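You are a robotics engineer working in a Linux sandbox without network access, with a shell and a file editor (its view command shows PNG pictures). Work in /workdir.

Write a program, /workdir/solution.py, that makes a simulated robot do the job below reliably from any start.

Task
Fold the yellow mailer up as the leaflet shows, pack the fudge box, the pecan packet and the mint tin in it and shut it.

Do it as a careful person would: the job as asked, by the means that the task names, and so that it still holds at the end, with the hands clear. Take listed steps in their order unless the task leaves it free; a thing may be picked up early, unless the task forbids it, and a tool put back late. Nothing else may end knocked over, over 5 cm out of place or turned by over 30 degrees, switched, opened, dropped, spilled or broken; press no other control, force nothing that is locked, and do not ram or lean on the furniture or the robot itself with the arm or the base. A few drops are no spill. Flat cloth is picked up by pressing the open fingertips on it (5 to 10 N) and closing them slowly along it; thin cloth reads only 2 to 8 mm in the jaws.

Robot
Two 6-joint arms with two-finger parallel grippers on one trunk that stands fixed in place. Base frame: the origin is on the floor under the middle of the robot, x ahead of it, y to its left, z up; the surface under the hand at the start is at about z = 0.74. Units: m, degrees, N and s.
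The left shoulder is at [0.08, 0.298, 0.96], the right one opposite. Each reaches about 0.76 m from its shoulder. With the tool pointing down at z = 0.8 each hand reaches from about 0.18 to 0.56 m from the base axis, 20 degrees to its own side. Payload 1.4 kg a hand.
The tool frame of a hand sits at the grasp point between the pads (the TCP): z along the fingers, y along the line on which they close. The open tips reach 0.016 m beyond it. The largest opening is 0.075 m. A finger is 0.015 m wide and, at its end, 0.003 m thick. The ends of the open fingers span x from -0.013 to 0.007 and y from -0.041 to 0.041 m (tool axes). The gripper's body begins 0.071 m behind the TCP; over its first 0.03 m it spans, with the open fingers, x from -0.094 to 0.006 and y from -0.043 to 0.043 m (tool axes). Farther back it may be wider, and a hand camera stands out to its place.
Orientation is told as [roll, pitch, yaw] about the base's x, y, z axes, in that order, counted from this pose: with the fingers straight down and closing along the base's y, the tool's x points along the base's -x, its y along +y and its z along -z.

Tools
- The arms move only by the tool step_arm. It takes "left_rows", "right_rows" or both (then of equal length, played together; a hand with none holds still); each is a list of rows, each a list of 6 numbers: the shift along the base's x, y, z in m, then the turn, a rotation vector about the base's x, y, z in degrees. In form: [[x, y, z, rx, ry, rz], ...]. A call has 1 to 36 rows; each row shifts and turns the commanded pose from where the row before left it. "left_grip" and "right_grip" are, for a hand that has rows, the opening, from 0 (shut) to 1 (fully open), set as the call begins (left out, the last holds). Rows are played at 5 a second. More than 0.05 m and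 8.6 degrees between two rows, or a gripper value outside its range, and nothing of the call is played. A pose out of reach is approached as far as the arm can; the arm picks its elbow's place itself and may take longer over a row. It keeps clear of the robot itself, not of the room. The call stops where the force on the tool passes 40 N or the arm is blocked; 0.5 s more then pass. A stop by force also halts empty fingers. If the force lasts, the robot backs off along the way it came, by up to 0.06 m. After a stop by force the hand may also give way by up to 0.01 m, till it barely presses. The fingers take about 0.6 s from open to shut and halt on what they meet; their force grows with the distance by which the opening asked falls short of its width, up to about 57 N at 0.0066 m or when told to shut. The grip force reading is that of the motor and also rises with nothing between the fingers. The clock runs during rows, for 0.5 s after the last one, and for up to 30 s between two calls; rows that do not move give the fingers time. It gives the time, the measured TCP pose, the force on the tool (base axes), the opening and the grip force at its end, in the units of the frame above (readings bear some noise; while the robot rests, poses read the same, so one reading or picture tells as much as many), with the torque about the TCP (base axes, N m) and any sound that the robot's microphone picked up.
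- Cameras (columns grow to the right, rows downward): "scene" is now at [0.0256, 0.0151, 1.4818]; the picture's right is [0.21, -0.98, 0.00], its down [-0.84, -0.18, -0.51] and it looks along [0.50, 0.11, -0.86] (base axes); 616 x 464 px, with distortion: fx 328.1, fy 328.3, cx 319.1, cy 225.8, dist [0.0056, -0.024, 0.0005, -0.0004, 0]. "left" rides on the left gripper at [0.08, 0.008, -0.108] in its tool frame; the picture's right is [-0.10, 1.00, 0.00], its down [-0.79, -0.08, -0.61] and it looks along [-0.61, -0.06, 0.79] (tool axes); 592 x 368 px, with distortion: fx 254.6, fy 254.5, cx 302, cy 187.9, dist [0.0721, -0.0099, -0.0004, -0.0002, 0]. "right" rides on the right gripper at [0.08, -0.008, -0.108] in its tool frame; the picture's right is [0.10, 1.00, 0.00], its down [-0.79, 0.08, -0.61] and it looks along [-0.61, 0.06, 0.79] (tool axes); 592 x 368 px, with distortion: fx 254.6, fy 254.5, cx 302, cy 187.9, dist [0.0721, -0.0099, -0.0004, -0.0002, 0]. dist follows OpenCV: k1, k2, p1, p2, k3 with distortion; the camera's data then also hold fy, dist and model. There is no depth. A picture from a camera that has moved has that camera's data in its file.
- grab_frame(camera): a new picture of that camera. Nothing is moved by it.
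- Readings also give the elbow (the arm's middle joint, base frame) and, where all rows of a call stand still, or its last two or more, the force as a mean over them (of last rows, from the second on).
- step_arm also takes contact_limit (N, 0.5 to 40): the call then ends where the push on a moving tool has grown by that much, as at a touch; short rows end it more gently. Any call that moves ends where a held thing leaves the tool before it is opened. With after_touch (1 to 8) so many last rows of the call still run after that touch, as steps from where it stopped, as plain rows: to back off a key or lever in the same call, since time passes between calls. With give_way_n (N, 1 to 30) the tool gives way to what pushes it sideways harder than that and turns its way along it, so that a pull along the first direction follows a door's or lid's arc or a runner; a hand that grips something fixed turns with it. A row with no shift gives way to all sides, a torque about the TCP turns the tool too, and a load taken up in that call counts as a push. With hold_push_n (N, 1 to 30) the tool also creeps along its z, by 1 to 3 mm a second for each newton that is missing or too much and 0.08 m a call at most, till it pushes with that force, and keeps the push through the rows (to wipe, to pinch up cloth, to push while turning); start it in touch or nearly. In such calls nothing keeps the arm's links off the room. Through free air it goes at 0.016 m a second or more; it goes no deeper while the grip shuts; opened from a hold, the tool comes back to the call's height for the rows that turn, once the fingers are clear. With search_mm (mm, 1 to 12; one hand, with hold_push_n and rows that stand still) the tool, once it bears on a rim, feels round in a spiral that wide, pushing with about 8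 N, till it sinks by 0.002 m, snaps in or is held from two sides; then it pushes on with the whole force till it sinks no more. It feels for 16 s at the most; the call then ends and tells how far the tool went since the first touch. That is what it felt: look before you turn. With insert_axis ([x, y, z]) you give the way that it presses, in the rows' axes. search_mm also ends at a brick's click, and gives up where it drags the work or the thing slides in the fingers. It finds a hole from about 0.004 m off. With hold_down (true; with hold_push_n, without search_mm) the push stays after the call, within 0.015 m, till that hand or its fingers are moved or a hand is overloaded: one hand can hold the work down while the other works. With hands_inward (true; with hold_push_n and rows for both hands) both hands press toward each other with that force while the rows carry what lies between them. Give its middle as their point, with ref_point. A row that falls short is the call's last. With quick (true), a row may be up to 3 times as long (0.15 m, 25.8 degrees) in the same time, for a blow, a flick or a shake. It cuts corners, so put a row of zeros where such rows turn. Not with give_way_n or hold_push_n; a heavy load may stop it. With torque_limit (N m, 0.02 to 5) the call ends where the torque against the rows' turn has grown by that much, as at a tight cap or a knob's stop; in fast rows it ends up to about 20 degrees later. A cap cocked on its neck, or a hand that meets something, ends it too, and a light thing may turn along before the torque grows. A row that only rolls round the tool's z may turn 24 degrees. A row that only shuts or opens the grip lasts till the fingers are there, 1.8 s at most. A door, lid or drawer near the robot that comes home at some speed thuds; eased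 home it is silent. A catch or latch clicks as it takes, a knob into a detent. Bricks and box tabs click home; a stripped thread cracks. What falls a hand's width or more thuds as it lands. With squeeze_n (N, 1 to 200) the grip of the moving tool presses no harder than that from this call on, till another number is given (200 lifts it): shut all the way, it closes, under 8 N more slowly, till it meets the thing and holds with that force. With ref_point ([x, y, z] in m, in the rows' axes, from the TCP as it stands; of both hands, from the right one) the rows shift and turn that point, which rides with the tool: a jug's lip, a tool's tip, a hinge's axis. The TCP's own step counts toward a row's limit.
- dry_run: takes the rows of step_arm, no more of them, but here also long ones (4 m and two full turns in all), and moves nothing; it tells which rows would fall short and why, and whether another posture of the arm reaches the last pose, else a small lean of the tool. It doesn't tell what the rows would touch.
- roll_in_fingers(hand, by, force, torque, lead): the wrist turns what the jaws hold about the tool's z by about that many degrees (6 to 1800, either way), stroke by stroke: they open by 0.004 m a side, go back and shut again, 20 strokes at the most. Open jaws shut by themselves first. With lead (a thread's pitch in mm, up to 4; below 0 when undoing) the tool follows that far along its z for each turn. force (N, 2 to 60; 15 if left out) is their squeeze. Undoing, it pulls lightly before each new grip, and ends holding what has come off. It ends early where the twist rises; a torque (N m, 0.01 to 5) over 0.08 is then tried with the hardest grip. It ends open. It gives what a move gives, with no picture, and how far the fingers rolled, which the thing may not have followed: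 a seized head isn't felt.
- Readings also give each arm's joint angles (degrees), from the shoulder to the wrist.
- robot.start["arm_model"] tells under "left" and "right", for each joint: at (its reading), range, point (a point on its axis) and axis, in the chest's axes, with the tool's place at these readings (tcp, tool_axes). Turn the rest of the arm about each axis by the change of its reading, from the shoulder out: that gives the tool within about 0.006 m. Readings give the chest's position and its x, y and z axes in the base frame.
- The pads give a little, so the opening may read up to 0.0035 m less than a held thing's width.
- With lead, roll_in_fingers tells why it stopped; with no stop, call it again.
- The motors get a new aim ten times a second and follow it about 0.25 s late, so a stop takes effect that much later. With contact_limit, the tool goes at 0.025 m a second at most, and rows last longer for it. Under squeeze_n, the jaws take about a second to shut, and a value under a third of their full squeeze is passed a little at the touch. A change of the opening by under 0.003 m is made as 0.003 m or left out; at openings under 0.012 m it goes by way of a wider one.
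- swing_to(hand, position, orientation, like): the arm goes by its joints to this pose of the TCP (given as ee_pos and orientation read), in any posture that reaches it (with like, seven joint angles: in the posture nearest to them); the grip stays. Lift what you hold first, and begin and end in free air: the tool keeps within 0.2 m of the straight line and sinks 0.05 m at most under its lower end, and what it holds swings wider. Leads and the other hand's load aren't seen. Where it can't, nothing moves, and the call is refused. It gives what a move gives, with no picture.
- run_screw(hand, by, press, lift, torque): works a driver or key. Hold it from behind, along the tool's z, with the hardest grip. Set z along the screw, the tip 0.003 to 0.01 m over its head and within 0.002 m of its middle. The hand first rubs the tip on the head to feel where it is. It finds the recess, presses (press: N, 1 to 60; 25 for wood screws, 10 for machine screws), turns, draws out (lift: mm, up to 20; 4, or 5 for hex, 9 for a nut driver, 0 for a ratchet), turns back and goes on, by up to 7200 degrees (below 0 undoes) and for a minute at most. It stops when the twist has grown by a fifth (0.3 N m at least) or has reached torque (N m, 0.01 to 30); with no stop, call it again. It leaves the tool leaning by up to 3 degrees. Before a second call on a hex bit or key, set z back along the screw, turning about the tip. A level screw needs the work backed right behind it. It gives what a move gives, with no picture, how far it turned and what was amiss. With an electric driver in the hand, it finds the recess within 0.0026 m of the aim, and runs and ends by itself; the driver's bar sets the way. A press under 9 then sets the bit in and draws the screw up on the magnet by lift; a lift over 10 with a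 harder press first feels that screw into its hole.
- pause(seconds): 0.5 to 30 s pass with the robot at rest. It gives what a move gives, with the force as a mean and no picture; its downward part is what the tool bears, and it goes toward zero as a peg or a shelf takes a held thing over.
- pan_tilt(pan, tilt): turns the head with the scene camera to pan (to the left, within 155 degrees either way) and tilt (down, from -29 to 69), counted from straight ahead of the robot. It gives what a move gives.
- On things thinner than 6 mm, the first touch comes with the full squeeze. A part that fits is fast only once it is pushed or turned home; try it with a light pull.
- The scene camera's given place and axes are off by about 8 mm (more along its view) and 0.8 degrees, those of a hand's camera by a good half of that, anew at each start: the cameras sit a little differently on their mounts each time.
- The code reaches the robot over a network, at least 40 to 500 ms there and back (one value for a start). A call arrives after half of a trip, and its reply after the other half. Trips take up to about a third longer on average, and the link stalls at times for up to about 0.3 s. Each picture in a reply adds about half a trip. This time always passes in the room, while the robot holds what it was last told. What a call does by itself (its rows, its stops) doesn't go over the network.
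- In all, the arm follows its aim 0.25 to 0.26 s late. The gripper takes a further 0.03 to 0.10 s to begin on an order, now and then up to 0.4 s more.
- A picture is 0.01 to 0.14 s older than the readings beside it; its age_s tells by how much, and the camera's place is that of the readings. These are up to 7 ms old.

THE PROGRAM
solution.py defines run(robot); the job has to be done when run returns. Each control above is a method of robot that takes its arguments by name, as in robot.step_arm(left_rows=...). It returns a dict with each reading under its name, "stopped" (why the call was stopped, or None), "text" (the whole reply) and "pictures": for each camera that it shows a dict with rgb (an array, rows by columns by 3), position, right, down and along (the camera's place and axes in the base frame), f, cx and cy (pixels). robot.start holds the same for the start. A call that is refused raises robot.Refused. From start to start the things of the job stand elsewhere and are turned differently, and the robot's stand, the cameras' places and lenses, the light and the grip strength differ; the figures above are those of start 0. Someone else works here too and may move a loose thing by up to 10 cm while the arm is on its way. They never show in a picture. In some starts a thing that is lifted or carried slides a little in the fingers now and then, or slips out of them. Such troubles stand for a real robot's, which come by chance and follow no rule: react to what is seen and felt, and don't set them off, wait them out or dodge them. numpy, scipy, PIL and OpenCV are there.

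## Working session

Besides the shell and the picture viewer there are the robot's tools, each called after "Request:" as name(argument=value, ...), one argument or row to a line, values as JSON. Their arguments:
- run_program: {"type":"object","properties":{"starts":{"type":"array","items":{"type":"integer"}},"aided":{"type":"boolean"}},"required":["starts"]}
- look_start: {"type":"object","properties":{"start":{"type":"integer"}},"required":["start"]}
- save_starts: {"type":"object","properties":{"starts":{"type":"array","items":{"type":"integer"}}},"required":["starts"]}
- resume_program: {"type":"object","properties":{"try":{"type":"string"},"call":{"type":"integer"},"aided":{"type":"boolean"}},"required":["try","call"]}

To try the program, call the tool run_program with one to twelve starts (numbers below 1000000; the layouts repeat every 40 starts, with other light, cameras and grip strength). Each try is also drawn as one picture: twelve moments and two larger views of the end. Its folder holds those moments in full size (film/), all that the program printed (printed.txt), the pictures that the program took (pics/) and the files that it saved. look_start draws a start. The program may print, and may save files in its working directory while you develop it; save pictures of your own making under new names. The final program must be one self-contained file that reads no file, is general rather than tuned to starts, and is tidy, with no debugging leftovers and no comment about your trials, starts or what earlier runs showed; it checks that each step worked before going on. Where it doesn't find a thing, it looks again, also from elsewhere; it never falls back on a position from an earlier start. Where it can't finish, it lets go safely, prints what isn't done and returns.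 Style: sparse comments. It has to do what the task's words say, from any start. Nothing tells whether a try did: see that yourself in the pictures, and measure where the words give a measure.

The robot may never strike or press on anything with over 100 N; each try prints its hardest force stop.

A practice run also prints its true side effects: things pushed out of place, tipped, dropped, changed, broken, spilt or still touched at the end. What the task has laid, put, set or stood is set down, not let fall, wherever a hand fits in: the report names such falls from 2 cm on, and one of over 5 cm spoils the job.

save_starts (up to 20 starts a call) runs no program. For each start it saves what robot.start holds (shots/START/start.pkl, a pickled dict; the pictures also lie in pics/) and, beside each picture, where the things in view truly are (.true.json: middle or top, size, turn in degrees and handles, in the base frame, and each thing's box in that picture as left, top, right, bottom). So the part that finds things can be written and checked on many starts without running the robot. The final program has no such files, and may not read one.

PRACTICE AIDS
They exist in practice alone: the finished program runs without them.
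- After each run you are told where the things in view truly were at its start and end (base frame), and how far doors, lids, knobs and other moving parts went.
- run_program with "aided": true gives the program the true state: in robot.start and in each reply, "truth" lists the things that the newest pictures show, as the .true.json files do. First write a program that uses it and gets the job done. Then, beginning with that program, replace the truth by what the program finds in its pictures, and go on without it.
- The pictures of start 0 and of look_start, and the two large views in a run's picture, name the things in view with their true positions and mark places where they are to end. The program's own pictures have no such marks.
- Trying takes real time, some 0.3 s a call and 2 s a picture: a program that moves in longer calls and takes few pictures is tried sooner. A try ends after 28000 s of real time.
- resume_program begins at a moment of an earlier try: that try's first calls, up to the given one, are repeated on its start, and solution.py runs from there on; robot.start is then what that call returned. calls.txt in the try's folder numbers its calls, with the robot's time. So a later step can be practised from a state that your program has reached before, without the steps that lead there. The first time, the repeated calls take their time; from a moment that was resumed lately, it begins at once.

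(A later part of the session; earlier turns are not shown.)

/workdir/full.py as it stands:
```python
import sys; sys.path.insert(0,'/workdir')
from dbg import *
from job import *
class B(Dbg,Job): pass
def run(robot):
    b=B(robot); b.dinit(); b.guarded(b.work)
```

Request:
run_program(
  starts=[2015,2027,3028,3030,3031,3032,3034,3035,3000,3001,3002,3003],
)

```text
start 2015: the program ran to its end; ended at 1092 s after 596 calls; force stops 0; side effects: none; picture: runs/125_start2015/film.png
truly, at the start (base frame, m): yellow mailer middle [0.391, 0.081, 0.741], turned -109.0 degrees; fudge box middle [0.444, 0.404, 0.749], turned -116.0 degrees; yellow mailer inside top [0.395, 0.08, 0.743], turned -109.0 degrees; pecan packet middle [0.596, 0.313, 0.748], turned 91.0 degrees; mint tin middle [0.407, -0.189, 0.748], turned 35.0 degrees; yellow mailer right front ear middle [0.274, 0.001, 0.741], turned to -0.0 degrees (shut 90.0, open 0.0); yellow mailer left front ear middle [0.347, 0.216, 0.741], turned to -0.0 degrees (shut 90.0, open 0.0); yellow mailer right outer wall middle [0.351, -0.038, 0.741], turned to -0.0 degrees (shut 90.0, open 0.0); yellow mailer right wall top middle [0.339, -0.072, 0.741], turned to 0.0 degrees (shut 90.0, open 0.0); yellow mailer right inner wall middle [0.328, -0.106, 0.741], turned to 0.0 degrees (shut 90.0, open 0.0); yellow mailer left outer wall middle [0.431, 0.201, 0.741], turned to -0.0 degrees (shut 90.0, open 0.0); yellow mailer front wall middle [0.309, 0.109, 0.741], turned to 0.0 degrees (shut 90.0, open 0.0); yellow mailer left wall top middle [0.443, 0.235, 0.741], turned to 0.0 degrees (shut 90.0, open 0.0); yellow mailer left inner wall middle [0.454, 0.268, 0.741], turned to 0.0 degrees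 (shut 90.0, open 0.0); yellow mailer right back ear middle [0.435, -0.054, 0.741], turned to 0.0 degrees (shut 90.0, open 0.0); yellow mailer left back ear middle [0.508, 0.162, 0.741], turned to 0.0 degrees (shut 90.0, open 0.0)
truly, at the end (base frame, m): yellow mailer middle [0.447, 0.014, 0.741], turned -86.0 degrees; pecan packet middle [0.45, 0.013, 0.769], turned -175.0 degrees; mint tin middle [0.452, 0.021, 0.786], turned 6.0 degrees
truly, parts that move: yellow mailer right front ear turns from 90 (shut) to 0 (open) degrees: -0 at the start, -5.2 to 144.8 on the way, 89.5 at the end; yellow mailer left front ear turns from 90 (shut) to 0 (open) degrees: -0 at the start, -17.3 to 149 on the way, 89.5 at the end; yellow mailer right outer wall turns from 90 (shut) to 0 (open) degrees: -0 at the start, -3.2 to 90.4 on the way, 89.6 at the end; yellow mailer right wall top turns from 90 (shut) to 0 (open) degrees: 0 at the start, -4.4 to 99.3 on the way, 92.2 at the end; yellow mailer right inner wall turns from 90 (shut) to 0 (open) degrees: 0 at the start, -0.1 to 105.8 on the way, 87.2 at the end; yellow mailer left outer wall turns from 90 (shut) to 0 (open) degrees: -0 at the start, -1.9 to 90.4 on the way, 89.6 at the end; yellow mailer front wall turns from 90 (shut) to 0 (open) degrees: 0 at the start, -0.8 to 140.2 on the way, 89.3 at the end; yellow mailer left wall top turns from 90 (shut) to 0 (open) degrees: 0 at the start, -3.4 to 98.3 on the way, 92.5 at the end
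The mailer is folded, packed and shut.

start 2027: the program ran to its end; ended at 1059 s after 591 calls; force stops 0; side effects: none; picture: runs/125_start2027/film.png
truly, at the start (base frame, m): yellow mailer middle [0.482, -0.096, 0.741], turned 91.0 degrees; fudge box middle [0.387, 0.159, 0.749], turned -87.0 degrees; yellow mailer inside top [0.478, -0.096, 0.743], turned 91.0 degrees; pecan packet middle [0.601, 0.139, 0.748], turned 174.0 degrees; mint tin middle [0.295, -0.337, 0.748], turned -126.0 degrees; yellow mailer left lid wing middle [0.312, -0.205, 0.741], turned to 0.0 degrees (shut 90.0, open 0.0); yellow mailer lid middle [0.311, -0.099, 0.741], turned to -0.0 degrees (shut 90.0, open 0.0); yellow mailer tuck flap middle [0.229, -0.1, 0.741], turned to -0.0 degrees (shut 90.0, open 0.0); yellow mailer left back ear middle [0.399, -0.211, 0.741], turned to 0.0 degrees (shut 90.0, open 0.0); yellow mailer back wall middle [0.395, -0.097, 0.741], turned to -0.0 degrees (shut 90.0, open 0.0); yellow mailer right lid wing middle [0.309, 0.007, 0.741], turned to 0.0 degrees (shut 90.0, open 0.0); yellow mailer left outer wall middle [0.484, -0.222, 0.741], turned to -0.0 degrees (shut 90.0, open 0.0); yellow mailer left wall top middle [0.485, -0.258, 0.741], turned to 0.0 degrees (shut 90.0, open 0.0); yellow mailer right back ear middle [0.395, 0.017, 0.741], turned to 0.0 degrees (shut 90.0, open 0.0); yellow mailer left inner wall middle [0.486, -0.293, 0.741], turned to 0.0 degrees (shut 90.0, open 0.0); yellow mailer right outer wall middle [0.48, 0.03, 0.741], turned to -0.0 degrees (shut 90.0, open 0.0)
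truly, at the end (base frame, m): yellow mailer middle [0.432, 0.012, 0.741], turned -84.0 degrees; pecan packet middle [0.438, 0.011, 0.769], turned -174.0 degrees; mint tin middle [0.439, 0.016, 0.786], turned -173.0 degrees
truly, parts that move: yellow mailer left lid wing turns from 90 (shut) to 0 (open) degrees: 0 at the start, 0 to 100.4 on the way, 88.6 at the end; yellow mailer lid turns from 90 (shut) to 0 (open) degrees: -0 at the start, -2.3 to 91.5 on the way, 91.5 at the end; yellow mailer tuck flap turns from 90 (shut) to 0 (open) degrees: -0 at the start, -0 to 117.9 on the way, 88.1 at the end; yellow mailer left back ear turns from 90 (shut) to 0 (open) degrees: 0 at the start, -6.1 to 145.2 on the way, 89.5 at the end; yellow mailer back wall turns from 90 (shut) to 0 (open) degrees: -0 at the start, -0.3 to 140.4 on the way, 91.1 at the end; yellow mailer right lid wing turns from 90 (shut) to 0 (open) degrees: 0 at the start, -0.1 to 94 on the way, 89.1 at the end; yellow mailer left outer wall turns from 90 (shut) to 0 (open) degrees: -0 at the start, -1 to 90.5 on the way, 89.6 at the end; yellow mailer left wall top turns from 90 (shut) to 0 (open) degrees: 0 at the start, -3.4 to 99.2 on the way, 91.8 at the end
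The mailer is folded, packed and shut.

start 3028: the program ran to its end; ended at 1227 s after 552 calls; force stops 0; side effects: none; picture: runs/125_start3028/film.png
truly, at the start (base frame, m): yellow mailer middle [0.444, 0.045, 0.741], turned -99.0 degrees; fudge box middle [0.411, 0.362, 0.749], turned 95.0 degrees; yellow mailer inside top [0.448, 0.045, 0.743], turned -99.0 degrees; pecan packet middle [0.518, 0.404, 0.748], turned -178.0 degrees; mint tin middle [0.578, -0.207, 0.748], turned 43.0 degrees; yellow mailer right front ear middle [0.342, -0.053, 0.741], turned to -0.0 degrees (shut 90.0, open 0.0); yellow mailer right outer wall middle [0.424, -0.079, 0.741], turned to -0.0 degrees (shut 90.0, open 0.0); yellow mailer right wall top middle [0.418, -0.115, 0.741], turned to 0.0 degrees (shut 90.0, open 0.0); yellow mailer right inner wall middle [0.412, -0.149, 0.741], turned to 0.0 degrees (shut 90.0, open 0.0); yellow mailer left inner wall middle [0.476, 0.24, 0.741], turned to 0.0 degrees (shut 90.0, open 0.0); yellow mailer front wall middle [0.359, 0.059, 0.741], turned to 0.0 degrees (shut 90.0, open 0.0); yellow mailer left front ear middle [0.378, 0.171, 0.741], turned to -0.0 degrees (shut 90.0, open 0.0); yellow mailer left wall top middle [0.47, 0.205, 0.741], turned to 0.0 degrees (shut 90.0, open 0.0); yellow mailer left outer wall middle [0.464, 0.17, 0.741], turned to -0.0 degrees (shut 90.0, open 0.0); yellow mailer right back ear middle [0.51, -0.081, 0.741], turned to 0.0 degrees (shut 90.0, open 0.0); yellow mailer back wall middle [0.53, 0.031, 0.741], turned to -0.0 degrees (shut 90.0, open 0.0)
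truly, at the end (base frame, m): yellow mailer middle [0.448, -0.005, 0.741], turned -87.0 degrees; pecan packet middle [0.446, -0.004, 0.769], turned -178.0 degrees
truly, parts that move: yellow mailer right front ear turns from 90 (shut) to 0 (open) degrees: -0 at the start, -7.4 to 146.3 on the way, 89.5 at the end; yellow mailer right outer wall turns from 90 (shut) to 0 (open) degrees: -0 at the start, -1.2 to 90.4 on the way, 89.6 at the end; yellow mailer right wall top turns from 90 (shut) to 0 (open) degrees: 0 at the start, -3.6 to 99.2 on the way, 92.8 at the end; yellow mailer right inner wall turns from 90 (shut) to 0 (open) degrees: 0 at the start, -0.1 to 111.4 on the way, 86.5 at the end; yellow mailer left inner wall turns from 90 (shut) to 0 (open) degrees: 0 at the start, 0 to 111 on the way, 87.1 at the end; yellow mailer front wall turns from 90 (shut) to 0 (open) degrees: 0 at the start, -0.4 to 140.8 on the way, 89.3 at the end; yellow mailer left front ear turns from 90 (shut) to 0 (open) degrees: -0 at the start, -5.9 to 147.8 on the way, 89.5 at the end; yellow mailer left wall top turns from 90 (shut) to 0 (open) degrees: 0 at the start, -3.9 to 99.1 on the way, 92.3 at the end
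The mailer is folded, packed and shut.

start 3030: the program ran to its end; ended at 1180 s after 596 calls; force stops 0; side effects: none; picture: runs/125_start3030/film.png
truly, at the start (base frame, m): yellow mailer middle [0.373, -0.152, 0.741], turned -63.0 degrees; fudge box middle [0.453, 0.153, 0.749], turned 12.0 degrees; yellow mailer inside top [0.376, -0.15, 0.743], turned -63.0 degrees; pecan packet middle [0.256, 0.243, 0.748], turned -105.0 degrees; mint tin middle [0.351, -0.372, 0.748], turned -11.0 degrees; yellow mailer left inner wall middle [0.282, 0.023, 0.741], turned to 0.0 degrees (shut 90.0, open 0.0); yellow mailer left wall top middle [0.299, -0.008, 0.741], turned to 0.0 degrees (shut 90.0, open 0.0); yellow mailer left back ear middle [0.396, -0.012, 0.741], turned to 0.0 degrees (shut 90.0, open 0.0); yellow mailer left outer wall middle [0.315, -0.04, 0.741], turned to -0.0 degrees (shut 90.0, open 0.0); yellow mailer right front ear middle [0.349, -0.292, 0.741], turned to -0.0 degrees (shut 90.0, open 0.0); yellow mailer front wall middle [0.296, -0.192, 0.741], turned to 0.0 degrees (shut 90.0, open 0.0); yellow mailer left lid wing middle [0.477, 0.02, 0.741], turned to 0.0 degrees (shut 90.0, open 0.0); yellow mailer right outer wall middle [0.431, -0.264, 0.741], turned to -0.0 degrees (shut 90.0, open 0.0); yellow mailer left front ear middle [0.245, -0.09, 0.741], turned to -0.0 degrees (shut 90.0, open 0.0); yellow mailer right wall top middle [0.447, -0.296, 0.741], turned to 0.0 degrees (shut 90.0, open 0.0); yellow mailer right inner wall middle [0.463, -0.327, 0.741], turned to 0.0 degrees (shut 90.0, open 0.0)
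truly, at the end (base frame, m): yellow mailer middle [0.446, 0.003, 0.741], turned -86.0 degrees; pecan packet middle [0.453, 0.0, 0.769], turned -176.0 degrees; mint tin middle [0.452, 0.006, 0.786], turned 5.0 degrees
truly, parts that move: yellow mailer left inner wall turns from 90 (shut) to 0 (open) degrees: 0 at the start, 0 to 111.3 on the way, 86.6 at the end; yellow mailer left wall top turns from 90 (shut) to 0 (open) degrees: 0 at the start, -3.4 to 99 on the way, 92.8 at the end; yellow mailer left back ear turns from 90 (shut) to 0 (open) degrees: 0 at the start, -5 to 146.4 on the way, 90 at the end; yellow mailer left outer wall turns from 90 (shut) to 0 (open) degrees: -0 at the start, -0.2 to 90.4 on the way, 89.6 at the end; yellow mailer right front ear turns from 90 (shut) to 0 (open) degrees: -0 at the start, -5.5 to 152.7 on the way, 89.5 at the end; yellow mailer front wall turns from 90 (shut) to 0 (open) degrees: 0 at the start, -0.5 to 140.6 on the way, 89.3 at the end; yellow mailer left lid wing turns from 90 (shut) to 0 (open) degrees: 0 at the start, 0 to 100.1 on the way, 89.1 at the end; yellow mailer right outer wall turns from 90 (shut) to 0 (open) degrees: -0 at the start, -2.2 to 90.4 on the way, 89.6 at the end
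The mailer is folded, packed and shut.

start 3031: the program ran to its end; ended at 559 s after 297 calls; force stops 1, the hardest at 40 N; side effects: none; picture: runs/125_start3031/film.png
truly, at the start (base frame, m): yellow mailer middle [0.411, -0.088, 0.741], turned -34.0 degrees; fudge box middle [0.389, 0.365, 0.749], turned -44.0 degrees; yellow mailer inside top [0.413, -0.085, 0.743], turned -34.0 degrees; pecan packet middle [0.529, 0.25, 0.748], turned 66.0 degrees; mint tin middle [0.291, -0.432, 0.748], turned 22.0 degrees; yellow mailer front wall middle [0.363, -0.16, 0.741], turned to 0.0 degrees (shut 90.0, open 0.0); yellow mailer right front ear middle [0.458, -0.222, 0.741], turned to -0.0 degrees (shut 90.0, open 0.0); yellow mailer left front ear middle [0.269, -0.096, 0.741], turned to -0.0 degrees (shut 90.0, open 0.0); yellow mailer right outer wall middle [0.515, -0.159, 0.741], turned to -0.0 degrees (shut 90.0, open 0.0); yellow mailer left outer wall middle [0.306, -0.018, 0.741], turned to -0.0 degrees (shut 90.0, open 0.0); yellow mailer left inner wall middle [0.247, 0.021, 0.741], turned to 0.0 degrees (shut 90.0, open 0.0); yellow mailer right wall top middle [0.545, -0.178, 0.741], turned to 0.0 degrees (shut 90.0, open 0.0); yellow mailer left wall top middle [0.276, 0.002, 0.741], turned to -0.0 degrees (shut 90.0, open 0.0); yellow mailer back wall middle [0.459, -0.016, 0.741], turned to -0.0 degrees (shut 90.0, open 0.0); yellow mailer left back ear middle [0.363, 0.046, 0.741], turned to 0.0 degrees (shut 90.0, open 0.0); yellow mailer right inner wall middle [0.574, -0.198, 0.741], turned to 0.0 degrees (shut 90.0, open 0.0)
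truly, at the end (base frame, m): yellow mailer middle [0.394, -0.025, 0.784], turned -69.0 degrees; fudge box middle [0.389, 0.365, 0.749], turned -44.0 degrees; yellow mailer inside top [0.397, -0.024, 0.782], turned -69.0 degrees; pecan packet middle [0.527, 0.357, 0.748], turned -20.0 degrees; mint tin middle [0.291, -0.432, 0.748], turned 22.0 degrees; yellow mailer left inner wall middle [0.379, 0.154, 0.824], turned to 18.6 degrees (shut 90.0, open 0.0); yellow mailer right front ear middle [0.432, -0.113, 0.838], turned to 76.9 degrees (shut 90.0, open 0.0); yellow mailer right wall top middle [0.482, -0.14, 0.816], turned to 1.2 degrees (shut 90.0, open 0.0); yellow mailer left outer wall middle [0.364, 0.092, 0.795], turned to 33.4 degrees (shut 90.0, open 0.0); yellow mailer right inner wall middle [0.51, -0.144, 0.836], turned to 18.5 degrees (shut 90.0, open 0.0); yellow mailer right outer wall middle [0.453, -0.126, 0.799], turned to 48.8 degrees (shut 90.0, open 0.0); yellow mailer left front ear middle [0.362, 0.066, 0.838], turned to 74.5 degrees (shut 90.0, open 0.0)
truly, parts that move: yellow mailer front wall turns from 90 (shut) to 0 (open) degrees: 0 at the start, 0 to 140.1 on the way, 74 at the end; yellow mailer right front ear turns from 90 (shut) to 0 (open) degrees: -0 at the start, -17.6 to 151.1 on the way, 76.9 at the end; yellow mailer left front ear turns from 90 (shut) to 0 (open) degrees: -0 at the start, -5.2 to 145.8 on the way, 74.5 at the end; yellow mailer right outer wall turns from 90 (shut) to 0 (open) degrees: -0 at the start, -0.3 to 90.4 on the way, 48.8 at the end; yellow mailer left outer wall turns from 90 (shut) to 0 (open) degrees: -0 at the start, -1.9 to 86.9 on the way, 33.4 at the end; yellow mailer left inner wall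 turns from 90 (shut) to 0 (open) degrees: 0 at the start, -0.1 to 50 on the way, 18.6 at the end; yellow mailer right wall top turns from 90 (shut) to 0 (open) degrees: 0 at the start, -2.1 to 4.8 on the way, 1.2 at the end; yellow mailer left wall top turns from 90 (shut) to 0 (open) degrees: -0 at the start, -3.3 to 4.4 on the way, -0.4 at the end
Stopped: the mailer has moved. Not done: lock the left side, lock the right side, bring the box within reach, pack the fudge box, pack the pecan packet, pack the mint tin, fold the wings in, tuck the flap in and shut the lid.

start 3032: the program ran to its end; ended at 1122 s after 550 calls; force stops 0; side effects: none; picture: runs/125_start3032/film.png
truly, at the start (base frame, m): yellow mailer middle [0.394, -0.039, 0.741], turned 177.0 degrees; fudge box middle [0.26, 0.371, 0.749], turned -93.0 degrees; yellow mailer inside top [0.394, -0.043, 0.743], turned 177.0 degrees; pecan packet middle [0.261, 0.215, 0.748], turned -78.0 degrees; mint tin middle [0.225, -0.301, 0.748], turned 100.0 degrees; yellow mailer right back ear middle [0.276, -0.117, 0.741], turned to 0.0 degrees (shut 90.0, open 0.0); yellow mailer back wall middle [0.389, -0.125, 0.741], turned to -0.0 degrees (shut 90.0, open 0.0); yellow mailer right lid wing middle [0.279, -0.204, 0.741], turned to 0.0 degrees (shut 90.0, open 0.0); yellow mailer right outer wall middle [0.268, -0.032, 0.741], turned to -0.0 degrees (shut 90.0, open 0.0); yellow mailer right wall top middle [0.232, -0.03, 0.741], turned to 0.0 degrees (shut 90.0, open 0.0); yellow mailer front wall middle [0.399, 0.047, 0.741], turned to 0.0 degrees (shut 90.0, open 0.0); yellow mailer lid middle [0.385, -0.21, 0.741], turned to -0.0 degrees (shut 90.0, open 0.0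); yellow mailer right front ear middle [0.285, 0.053, 0.741], turned to -0.0 degrees (shut 90.0, open 0.0); yellow mailer right inner wall middle [0.197, -0.028, 0.741], turned to 0.0 degrees (shut 90.0, open 0.0); yellow mailer tuck flap middle [0.38, -0.291, 0.741], turned to -0.0 degrees (shut 90.0, open 0.0); yellow mailer left front ear middle [0.512, 0.04, 0.741], turned to -0.0 degrees (shut 90.0, open 0.0)
truly, at the end (base frame, m): yellow mailer middle [0.44, -0.001, 0.741], turned -89.0 degrees; pecan packet middle [0.442, -0.005, 0.769], turned 1.0 degrees
truly, parts that move: yellow mailer right back ear turns from 90 (shut) to 0 (open) degrees: 0 at the start, -11.2 to 144.9 on the way, 89.5 at the end; yellow mailer back wall turns from 90 (shut) to 0 (open) degrees: -0 at the start, -0.4 to 139.9 on the way, 91 at the end; yellow mailer right lid wing turns from 90 (shut) to 0 (open) degrees: 0 at the start, -1.7 to 93.8 on the way, 89 at the end; yellow mailer right outer wall turns from 90 (shut) to 0 (open) degrees: -0 at the start, -1.7 to 90.5 on the way, 89.6 at the end; yellow mailer right wall top turns from 90 (shut) to 0 (open) degrees: 0 at the start, -2.2 to 98.9 on the way, 90.3 at the end; yellow mailer front wall turns from 90 (shut) to 0 (open) degrees: 0 at the start, 0 to 140.8 on the way, 89.3 at the end; yellow mailer lid turns from 90 (shut) to 0 (open) degrees: -0 at the start, -1.6 to 91.5 on the way, 91.5 at the end; yellow mailer right front ear turns from 90 (shut) to 0 (open) degrees: -0 at the start, -7.5 to 149.1 on the way, 89.5 at the end
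The mailer is folded, packed and shut.

start 3034: the program ran to its end; ended at 974 s after 574 calls; force stops 0; side effects: none; picture: runs/125_start3034/film.png
truly, at the start (base frame, m): yellow mailer middle [0.385, -0.069, 0.741], turned -119.0 degrees; fudge box middle [0.289, 0.291, 0.749], turned 147.0 degrees; yellow mailer inside top [0.388, -0.071, 0.743], turned -119.0 degrees; pecan packet middle [0.575, 0.189, 0.748], turned 48.0 degrees; mint tin middle [0.362, -0.341, 0.748], turned 41.0 degrees; yellow mailer right front ear middle [0.255, -0.127, 0.741], turned to -0.0 degrees (shut 90.0, open 0.0); yellow mailer right outer wall middle [0.324, -0.179, 0.741], turned to -0.0 degrees (shut 90.0, open 0.0); yellow mailer right wall top middle [0.306, -0.211, 0.741], turned to 0.0 degrees (shut 90.0, open 0.0); yellow mailer front wall middle [0.31, -0.027, 0.741], turned to 0.0 degrees (shut 90.0, open 0.0); yellow mailer right inner wall middle [0.289, -0.242, 0.741], turned to 0.0 degrees (shut 90.0, open 0.0); yellow mailer right back ear middle [0.404, -0.21, 0.741], turned to 0.0 degrees (shut 90.0, open 0.0); yellow mailer left front ear middle [0.366, 0.071, 0.741], turned to -0.0 degrees (shut 90.0, open 0.0); yellow mailer back wall middle [0.461, -0.111, 0.741], turned to -0.0 degrees (shut 90.0, open 0.0); yellow mailer left wall top middle [0.464, 0.072, 0.741], turned to 0.0 degrees (shut 90.0, open 0.0); yellow mailer left outer wall middle [0.446, 0.041, 0.741], turned to -0.0 degrees (shut 90.0, open 0.0); yellow mailer left inner wall middle [0.481, 0.103, 0.741], turned to 0.0 degrees (shut 90.0, open 0.0)
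truly, at the end (base frame, m): yellow mailer middle [0.442, -0.011, 0.741], turned -87.0 degrees; pecan packet middle [0.449, -0.015, 0.769], turned 1.0 degrees
truly, parts that move: yellow mailer right front ear turns from 90 (shut) to 0 (open) degrees: -0 at the start, -7.3 to 144.5 on the way, 89.5 at the end; yellow mailer right outer wall turns from 90 (shut) to 0 (open) degrees: -0 at the start, -3.9 to 90.4 on the way, 89.6 at the end; yellow mailer right wall top turns from 90 (shut) to 0 (open) degrees: 0 at the start, -3.4 to 99.2 on the way, 91.7 at the end; yellow mailer front wall turns from 90 (shut) to 0 (open) degrees: 0 at the start, 0 to 140.6 on the way, 89.3 at the end; yellow mailer right inner wall turns from 90 (shut) to 0 (open) degrees: 0 at the start, -0.1 to 105.6 on the way, 87.6 at the end; yellow mailer right back ear turns from 90 (shut) to 0 (open) degrees: 0 at the start, -8.6 to 141.1 on the way, 89.5 at the end; yellow mailer left front ear turns from 90 (shut) to 0 (open) degrees: -0 at the start, -5.7 to 150.3 on the way, 89.5 at the end; yellow mailer back wall turns from 90 (shut) to 0 (open) degrees: -0 at the start, -0.2 to 140.3 on the way, 91 at the end
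The mailer is folded, packed and shut.

start 3035: the program ran to its end; ended at 1184 s after 572 calls; force stops 0; side effects: none; picture: runs/125_start3035/film.png
truly, at the start (base frame, m): yellow mailer middle [0.41, 0.08, 0.741], turned -88.0 degrees; fudge box middle [0.642, 0.264, 0.749], turned -66.0 degrees; yellow mailer inside top [0.414, 0.08, 0.743], turned -88.0 degrees; pecan packet middle [0.545, 0.286, 0.748], turned -91.0 degrees; mint tin middle [0.579, -0.119, 0.748], turned 179.0 degrees; yellow mailer right front ear middle [0.33, -0.038, 0.741], turned to -0.0 degrees (shut 90.0, open 0.0); yellow mailer left front ear middle [0.32, 0.19, 0.741], turned to -0.0 degrees (shut 90.0, open 0.0); yellow mailer left inner wall middle [0.402, 0.277, 0.741], turned to 0.0 degrees (shut 90.0, open 0.0); yellow mailer left wall top middle [0.403, 0.241, 0.741], turned to 0.0 degrees (shut 90.0, open 0.0); yellow mailer left outer wall middle [0.405, 0.206, 0.741], turned to -0.0 degrees (shut 90.0, open 0.0); yellow mailer front wall middle [0.324, 0.076, 0.741], turned to 0.0 degrees (shut 90.0, open 0.0); yellow mailer right outer wall middle [0.415, -0.046, 0.741], turned to -0.0 degrees (shut 90.0, open 0.0); yellow mailer right wall top middle [0.417, -0.082, 0.741], turned to 0.0 degrees (shut 90.0, open 0.0); yellow mailer right inner wall middle [0.418, -0.117, 0.741], turned to 0.0 degrees (shut 90.0, open 0.0); yellow mailer left back ear middle [0.49, 0.197, 0.741], turned to 0.0 degrees (shut 90.0, open 0.0); yellow mailer right back ear middle [0.5, -0.03, 0.741], turned to 0.0 degrees (shut 90.0, open 0.0)
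truly, at the end (base frame, m): yellow mailer middle [0.446, -0.004, 0.741], turned -88.0 degrees; pecan packet middle [0.443, -0.005, 0.769], turned 1.0 degrees
truly, parts that move: yellow mailer right front ear turns from 90 (shut) to 0 (open) degrees: -0 at the start, -5.8 to 156.6 on the way, 89.5 at the end; yellow mailer left front ear turns from 90 (shut) to 0 (open) degrees: -0 at the start, -6.9 to 149.4 on the way, 89.5 at the end; yellow mailer left inner wall turns from 90 (shut) to 0 (open) degrees: 0 at the start, 0 to 108 on the way, 87.1 at the end; yellow mailer left wall top turns from 90 (shut) to 0 (open) degrees: 0 at the start, -4.3 to 99.3 on the way, 92.3 at the end; yellow mailer left outer wall turns from 90 (shut) to 0 (open) degrees: -0 at the start, -0.7 to 90.4 on the way, 89.6 at the end; yellow mailer front wall turns from 90 (shut) to 0 (open) degrees: 0 at the start, 0 to 140.7 on the way, 89.3 at the end; yellow mailer right outer wall turns from 90 (shut) to 0 (open) degrees: -0 at the start, -2.1 to 90.4 on the way, 89.6 at the end; yellow mailer right wall top turns from 90 (shut) to 0 (open) degrees: 0 at the start, -3.7 to 99.4 on the way, 92.8 at the end
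The mailer is folded, packed and shut.

start 3000: the program ran to its end; ended at 1045 s after 588 calls; force stops 0; side effects: none; picture: runs/125_start3000/film.png
truly, at the start (base frame, m): yellow mailer middle [0.4, 0.108, 0.741], turned -89.0 degrees; fudge box middle [0.301, 0.407, 0.749], turned -158.0 degrees; yellow mailer inside top [0.404, 0.108, 0.743], turned -89.0 degrees; pecan packet middle [0.553, 0.327, 0.748], turned -106.0 degrees; mint tin middle [0.438, -0.321, 0.748], turned 178.0 degrees; yellow mailer left front ear middle [0.313, 0.22, 0.741], turned to -0.0 degrees (shut 90.0, open 0.0); yellow mailer right front ear middle [0.317, -0.007, 0.741], turned to -0.0 degrees (shut 90.0, open 0.0); yellow mailer left outer wall middle [0.398, 0.234, 0.741], turned to -0.0 degrees (shut 90.0, open 0.0); yellow mailer left wall top middle [0.398, 0.27, 0.741], turned to 0.0 degrees (shut 90.0, open 0.0); yellow mailer left inner wall middle [0.397, 0.305, 0.741], turned to 0.0 degrees (shut 90.0, open 0.0); yellow mailer front wall middle [0.314, 0.106, 0.741], turned to 0.0 degrees (shut 90.0, open 0.0); yellow mailer right outer wall middle [0.402, -0.018, 0.741], turned to -0.0 degrees (shut 90.0, open 0.0); yellow mailer right wall top middle [0.403, -0.054, 0.741], turned to 0.0 degrees (shut 90.0, open 0.0); yellow mailer right inner wall middle [0.403, -0.089, 0.741], turned to 0.0 degrees (shut 90.0, open 0.0); yellow mailer left back ear middle [0.483, 0.223, 0.741], turned to 0.0 degrees (shut 90.0, open 0.0); yellow mailer back wall middle [0.487, 0.109, 0.741], turned to -0.0 degrees (shut 90.0, open 0.0)
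truly, at the end (base frame, m): yellow mailer middle [0.434, -0.008, 0.741], turned -87.0 degrees; pecan packet middle [0.431, -0.007, 0.769], turned 2.0 degrees
truly, parts that move: yellow mailer left front ear turns from 90 (shut) to 0 (open) degrees: -0 at the start, -5.5 to 149.9 on the way, 89.5 at the end; yellow mailer right front ear turns from 90 (shut) to 0 (open) degrees: -0 at the start, -17.3 to 147.5 on the way, 89.5 at the end; yellow mailer left outer wall turns from 90 (shut) to 0 (open) degrees: -0 at the start, -1.6 to 90.4 on the way, 89.6 at the end; yellow mailer left wall top turns from 90 (shut) to 0 (open) degrees: 0 at the start, -3.8 to 98.2 on the way, 91.5 at the end; yellow mailer left inner wall turns from 90 (shut) to 0 (open) degrees: 0 at the start, 0 to 111.7 on the way, 87.9 at the end; yellow mailer front wall turns from 90 (shut) to 0 (open) degrees: 0 at the start, -0.6 to 140.4 on the way, 89.3 at the end; yellow mailer right outer wall turns from 90 (shut) to 0 (open) degrees: -0 at the start, -1.8 to 90.5 on the way, 89.6 at the end; yellow mailer right wall top turns from 90 (shut) to 0 (open) degrees: 0 at the start, -3.4 to 99.2 on the way, 92.9 at the end
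The mailer is folded, packed and shut.

start 3001: the program ran to its end; ended at 815 s after 452 calls; force stops 0; side effects: none; picture: runs/125_start3001/film.png
truly, at the start (base frame, m): yellow mailer middle [0.518, -0.126, 0.741], turned 66.0 degrees; fudge box middle [0.485, 0.358, 0.749], turned -81.0 degrees; yellow mailer inside top [0.514, -0.124, 0.743], turned 66.0 degrees; pecan packet middle [0.347, 0.251, 0.748], turned -152.0 degrees; mint tin middle [0.363, -0.247, 0.748], turned -28.0 degrees; yellow mailer left lid wing middle [0.319, -0.154, 0.741], turned to 0.0 degrees (shut 90.0, open 0.0); yellow mailer left back ear middle [0.395, -0.196, 0.741], turned to 0.0 degrees (shut 90.0, open 0.0); yellow mailer lid middle [0.361, -0.057, 0.741], turned to -0.0 degrees (shut 90.0, open 0.0); yellow mailer back wall middle [0.439, -0.091, 0.741], turned to -0.0 degrees (shut 90.0, open 0.0); yellow mailer right lid wing middle [0.403, 0.04, 0.741], turned to 0.0 degrees (shut 90.0, open 0.0); yellow mailer left outer wall middle [0.468, -0.241, 0.741], turned to -0.0 degrees (shut 90.0, open 0.0); yellow mailer tuck flap middle [0.287, -0.025, 0.741], turned to -0.0 degrees (shut 90.0, open 0.0); yellow mailer left wall top middle [0.453, -0.274, 0.741], turned to 0.0 degrees (shut 90.0, open 0.0); yellow mailer left inner wall middle [0.439, -0.306, 0.741], turned to 0.0 degrees (shut 90.0, open 0.0); yellow mailer right back ear middle [0.486, 0.013, 0.741], turned to 0.0 degrees (shut 90.0, open 0.0); yellow mailer left front ear middle [0.551, -0.264, 0.741], turned to -0.0 degrees (shut 90.0, open 0.0)
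truly, at the end (base frame, m): yellow mailer middle [0.42, 0.026, 0.741], turned -88.0 degrees; fudge box middle [0.485, 0.358, 0.749], turned -81.0 degrees; yellow mailer inside top [0.424, 0.026, 0.743], turned -88.0 degrees; pecan packet middle [0.385, 0.376, 0.748], turned 160.0 degrees; mint tin middle [0.366, -0.439, 0.748], turned 20.0 degrees; yellow mailer left lid wing middle [0.475, 0.134, 0.859], turned to -4.6 degrees (shut 90.0, open 0.0); yellow mailer left wall top middle [0.416, 0.116, 0.807], turned to 82.1 degrees (shut 90.0, open 0.0); yellow mailer right wall top middle [0.426, -0.107, 0.795], turned to 57.8 degrees (shut 90.0, open 0.0); yellow mailer left inner wall middle [0.417, 0.112, 0.775], turned to 97.2 degrees (shut 90.0, open 0.0); yellow mailer right inner wall middle [0.424, -0.079, 0.814], turned to 41.5 degrees (shut 90.0, open 0.0)
truly, parts that move: yellow mailer left lid wing turns from 90 (shut) to 0 (open) degrees: 0 at the start, -17.6 to 2.2 on the way, -4.6 at the end; yellow mailer left back ear turns from 90 (shut) to 0 (open) degrees: 0 at the start, -4.9 to 146.8 on the way, 89.5 at the end; yellow mailer lid turns from 90 (shut) to 0 (open) degrees: -0 at the start, -1.4 to 0.4 on the way, -0.6 at the end; yellow mailer back wall turns from 90 (shut) to 0 (open) degrees: -0 at the start, -0.1 to 139.6 on the way, 88.5 at the end; yellow mailer right lid wing turns from 90 (shut) to 0 (open) degrees: 0 at the start, 0 to 0.7 on the way, 0.5 at the end; yellow mailer left outer wall turns from 90 (shut) to 0 (open) degrees: -0 at the start, -0.2 to 90.4 on the way, 89.6 at the end; yellow mailer tuck flap turns from 90 (shut) to 0 (open) degrees: -0 at the start, -0 to -0 on the way, -0 at the end; yellow mailer left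 wall top turns from 90 (shut) to 0 (open) degrees: 0 at the start, -1.8 to 99.1 on the way, 82.1 at the end
Stopped: the right side does not lock. Not done: lock the right side, bring the box within reach, pack the fudge box, pack the pecan packet, pack the mint tin, fold the wings in, tuck the flap in and shut the lid.

start 3002: the program ran to its end; ended at 688 s after 334 calls; force stops 0; side effects: none; picture: runs/125_start3002/film.png
truly, at the start (base frame, m): yellow mailer middle [0.411, 0.076, 0.741], turned -160.0 degrees; fudge box middle [0.262, 0.341, 0.749], turned 42.0 degrees; yellow mailer inside top [0.412, 0.072, 0.743], turned -160.0 degrees; pecan packet middle [0.434, 0.341, 0.748], turned 17.0 degrees; mint tin middle [0.365, -0.325, 0.748], turned 91.0 degrees; yellow mailer right back ear middle [0.332, -0.042, 0.741], turned to 0.0 degrees (shut 90.0, open 0.0); yellow mailer right wall top middle [0.258, 0.022, 0.741], turned to 0.0 degrees (shut 90.0, open 0.0); yellow mailer right inner wall middle [0.225, 0.01, 0.741], turned to 0.0 degrees (shut 90.0, open 0.0); yellow mailer right lid wing middle [0.368, -0.121, 0.741], turned to 0.0 degrees (shut 90.0, open 0.0); yellow mailer right outer wall middle [0.292, 0.034, 0.741], turned to -0.0 degrees (shut 90.0, open 0.0); yellow mailer front wall middle [0.382, 0.157, 0.741], turned to 0.0 degrees (shut 90.0, open 0.0); yellow mailer right front ear middle [0.275, 0.118, 0.741], turned to -0.0 degrees (shut 90.0, open 0.0); yellow mailer back wall middle [0.44, -0.006, 0.741], turned to -0.0 degrees (shut 90.0, open 0.0); yellow mailer lid middle [0.468, -0.086, 0.741], turned to -0.0 degrees (shut 90.0, open 0.0); yellow mailer left front ear middle [0.489, 0.194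, 0.741], turned to -0.0 degrees (shut 90.0, open 0.0); yellow mailer tuck flap middle [0.495, -0.162, 0.741], turned to -0.0 degrees (shut 90.0, open 0.0)
truly, at the end (base frame, m): yellow mailer middle [0.419, 0.081, 0.742], turned -162.0 degrees; fudge box middle [0.262, 0.341, 0.749], turned 42.0 degrees; yellow mailer inside top [0.421, 0.077, 0.743], turned -162.0 degrees; pecan packet middle [0.424, 0.386, 0.748], turned -19.0 degrees; mint tin middle [0.361, -0.371, 0.748], turned -134.0 degrees; yellow mailer front wall middle [0.393, 0.163, 0.742], turned to 0.0 degrees (shut 90.0, open 0.0); yellow mailer right front ear middle [0.285, 0.126, 0.742], turned to 0.5 degrees (shut 90.0, open 0.0); yellow mailer right lid wing middle [0.372, -0.115, 0.742], turned to 0.2 degrees (shut 90.0, open 0.0); yellow mailer left front ear middle [0.501, 0.197, 0.742], turned to 0.6 degrees (shut 90.0, open 0.0); yellow mailer tuck flap middle [0.498, -0.16, 0.742], turned to 0.0 degrees (shut 90.0, open 0.0)
truly, parts that move: yellow mailer right back ear turns from 90 (shut) to 0 (open) degrees: 0 at the start, 0 to 0.2 on the way, 0.2 at the end; yellow mailer right wall top turns from 90 (shut) to 0 (open) degrees: 0 at the start, -0.1 to 0 on the way, -0 at the end; yellow mailer right inner wall turns from 90 (shut) to 0 (open) degrees: 0 at the start, 0 to 0 on the way, -0 at the end; yellow mailer right lid wing turns from 90 (shut) to 0 (open) degrees: 0 at the start, 0 to 0.2 on the way, 0.2 at the end; yellow mailer right outer wall turns from 90 (shut) to 0 (open) degrees: -0 at the start, -0 to 0.2 on the way, 0.1 at the end; yellow mailer front wall turns from 90 (shut) to 0 (open) degrees: 0 at the start, 0 to 1.2 on the way, 0 at the end; yellow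 mailer right front ear turns from 90 (shut) to 0 (open) degrees: -0 at the start, -0 to 0.5 on the way, 0.5 at the end; yellow mailer back wall turns from 90 (shut) to 0 (open) degrees: -0 at the start, -0.1 to -0 on the way, -0 at the end
Stopped: the edge of the front was not caught. Not done: raise the front wall, raise the back wall, fold the left ears in, fold the right ears in, lock the left side, lock the right side, bring the box within reach, pack the fudge box, pack the pecan packet, pack the mint tin, fold the wings in, tuck the flap in and shut the lid.

start 3003: the program ran to its end; ended at 1048 s after 578 calls; force stops 0; side effects: none; picture: runs/125_start3003/film.png
truly, at the start (base frame, m): yellow mailer middle [0.41, -0.002, 0.741], turned -82.0 degrees; fudge box middle [0.449, 0.353, 0.749], turned -135.0 degrees; yellow mailer inside top [0.414, -0.002, 0.743], turned -82.0 degrees; pecan packet middle [0.5, 0.255, 0.748], turned 175.0 degrees; mint tin middle [0.437, -0.379, 0.748], turned 167.0 degrees; yellow mailer right front ear middle [0.342, -0.127, 0.741], turned to -0.0 degrees (shut 90.0, open 0.0); yellow mailer front wall middle [0.324, -0.015, 0.741], turned to 0.0 degrees (shut 90.0, open 0.0); yellow mailer right outer wall middle [0.428, -0.127, 0.741], turned to -0.0 degrees (shut 90.0, open 0.0); yellow mailer left front ear middle [0.309, 0.098, 0.741], turned to -0.0 degrees (shut 90.0, open 0.0); yellow mailer right wall top middle [0.433, -0.162, 0.741], turned to 0.0 degrees (shut 90.0, open 0.0); yellow mailer right inner wall middle [0.439, -0.197, 0.741], turned to 0.0 degrees (shut 90.0, open 0.0); yellow mailer left wall top middle [0.386, 0.158, 0.741], turned to 0.0 degrees (shut 90.0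, open 0.0); yellow mailer left inner wall middle [0.381, 0.193, 0.741], turned to 0.0 degrees (shut 90.0, open 0.0); yellow mailer left outer wall middle [0.391, 0.122, 0.741], turned to -0.0 degrees (shut 90.0, open 0.0); yellow mailer right back ear middle [0.511, -0.102, 0.741], turned to 0.0 degrees (shut 90.0, open 0.0); yellow mailer left back ear middle [0.477, 0.123, 0.741], turned to 0.0 degrees (shut 90.0, open 0.0)
truly, at the end (base frame, m): yellow mailer middle [0.439, 0.014, 0.741], turned -85.0 degrees; pecan packet middle [0.442, 0.015, 0.769], turned -177.0 degrees
truly, parts that move: yellow mailer right front ear turns from 90 (shut) to 0 (open) degrees: -0 at the start, -8.3 to 148.5 on the way, 89.5 at the end; yellow mailer front wall turns from 90 (shut) to 0 (open) degrees: 0 at the start, 0 to 140.8 on the way, 89.3 at the end; yellow mailer right outer wall turns from 90 (shut) to 0 (open) degrees: -0 at the start, -1 to 90.4 on the way, 89.6 at the end; yellow mailer left front ear turns from 90 (shut) to 0 (open) degrees: -0 at the start, -6.3 to 152 on the way, 89.5 at the end; yellow mailer right wall top turns from 90 (shut) to 0 (open) degrees: 0 at the start, -3.4 to 99.3 on the way, 92.8 at the end; yellow mailer right inner wall turns from 90 (shut) to 0 (open) degrees: 0 at the start, 0 to 112.1 on the way, 86.6 at the end; yellow mailer left wall top turns from 90 (shut) to 0 (open) degrees: 0 at the start, -3.7 to 99.2 on the way, 92.7 at the end; yellow mailer left inner wall turns from 90 (shut) to 0 (open) degrees: 0 at the start, 0 to 111.1 on the way, 86.7 at the end
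The mailer is folded, packed and shut.
```

View /workdir/runs/125_start3031/film.png

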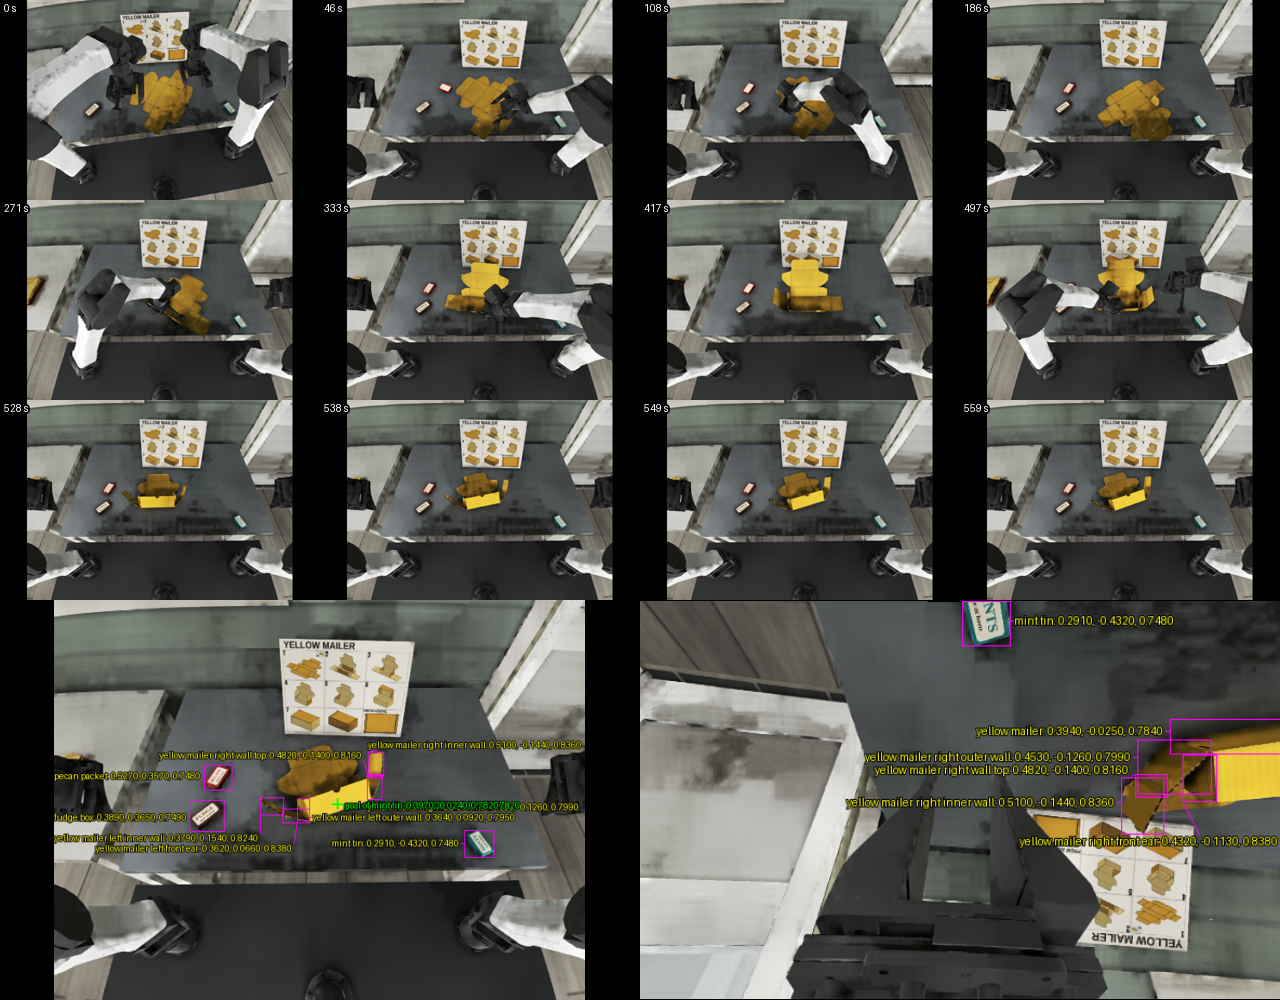

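```bash
cd /workdir && cp full.py solution.py
```

```text
(no output)
```

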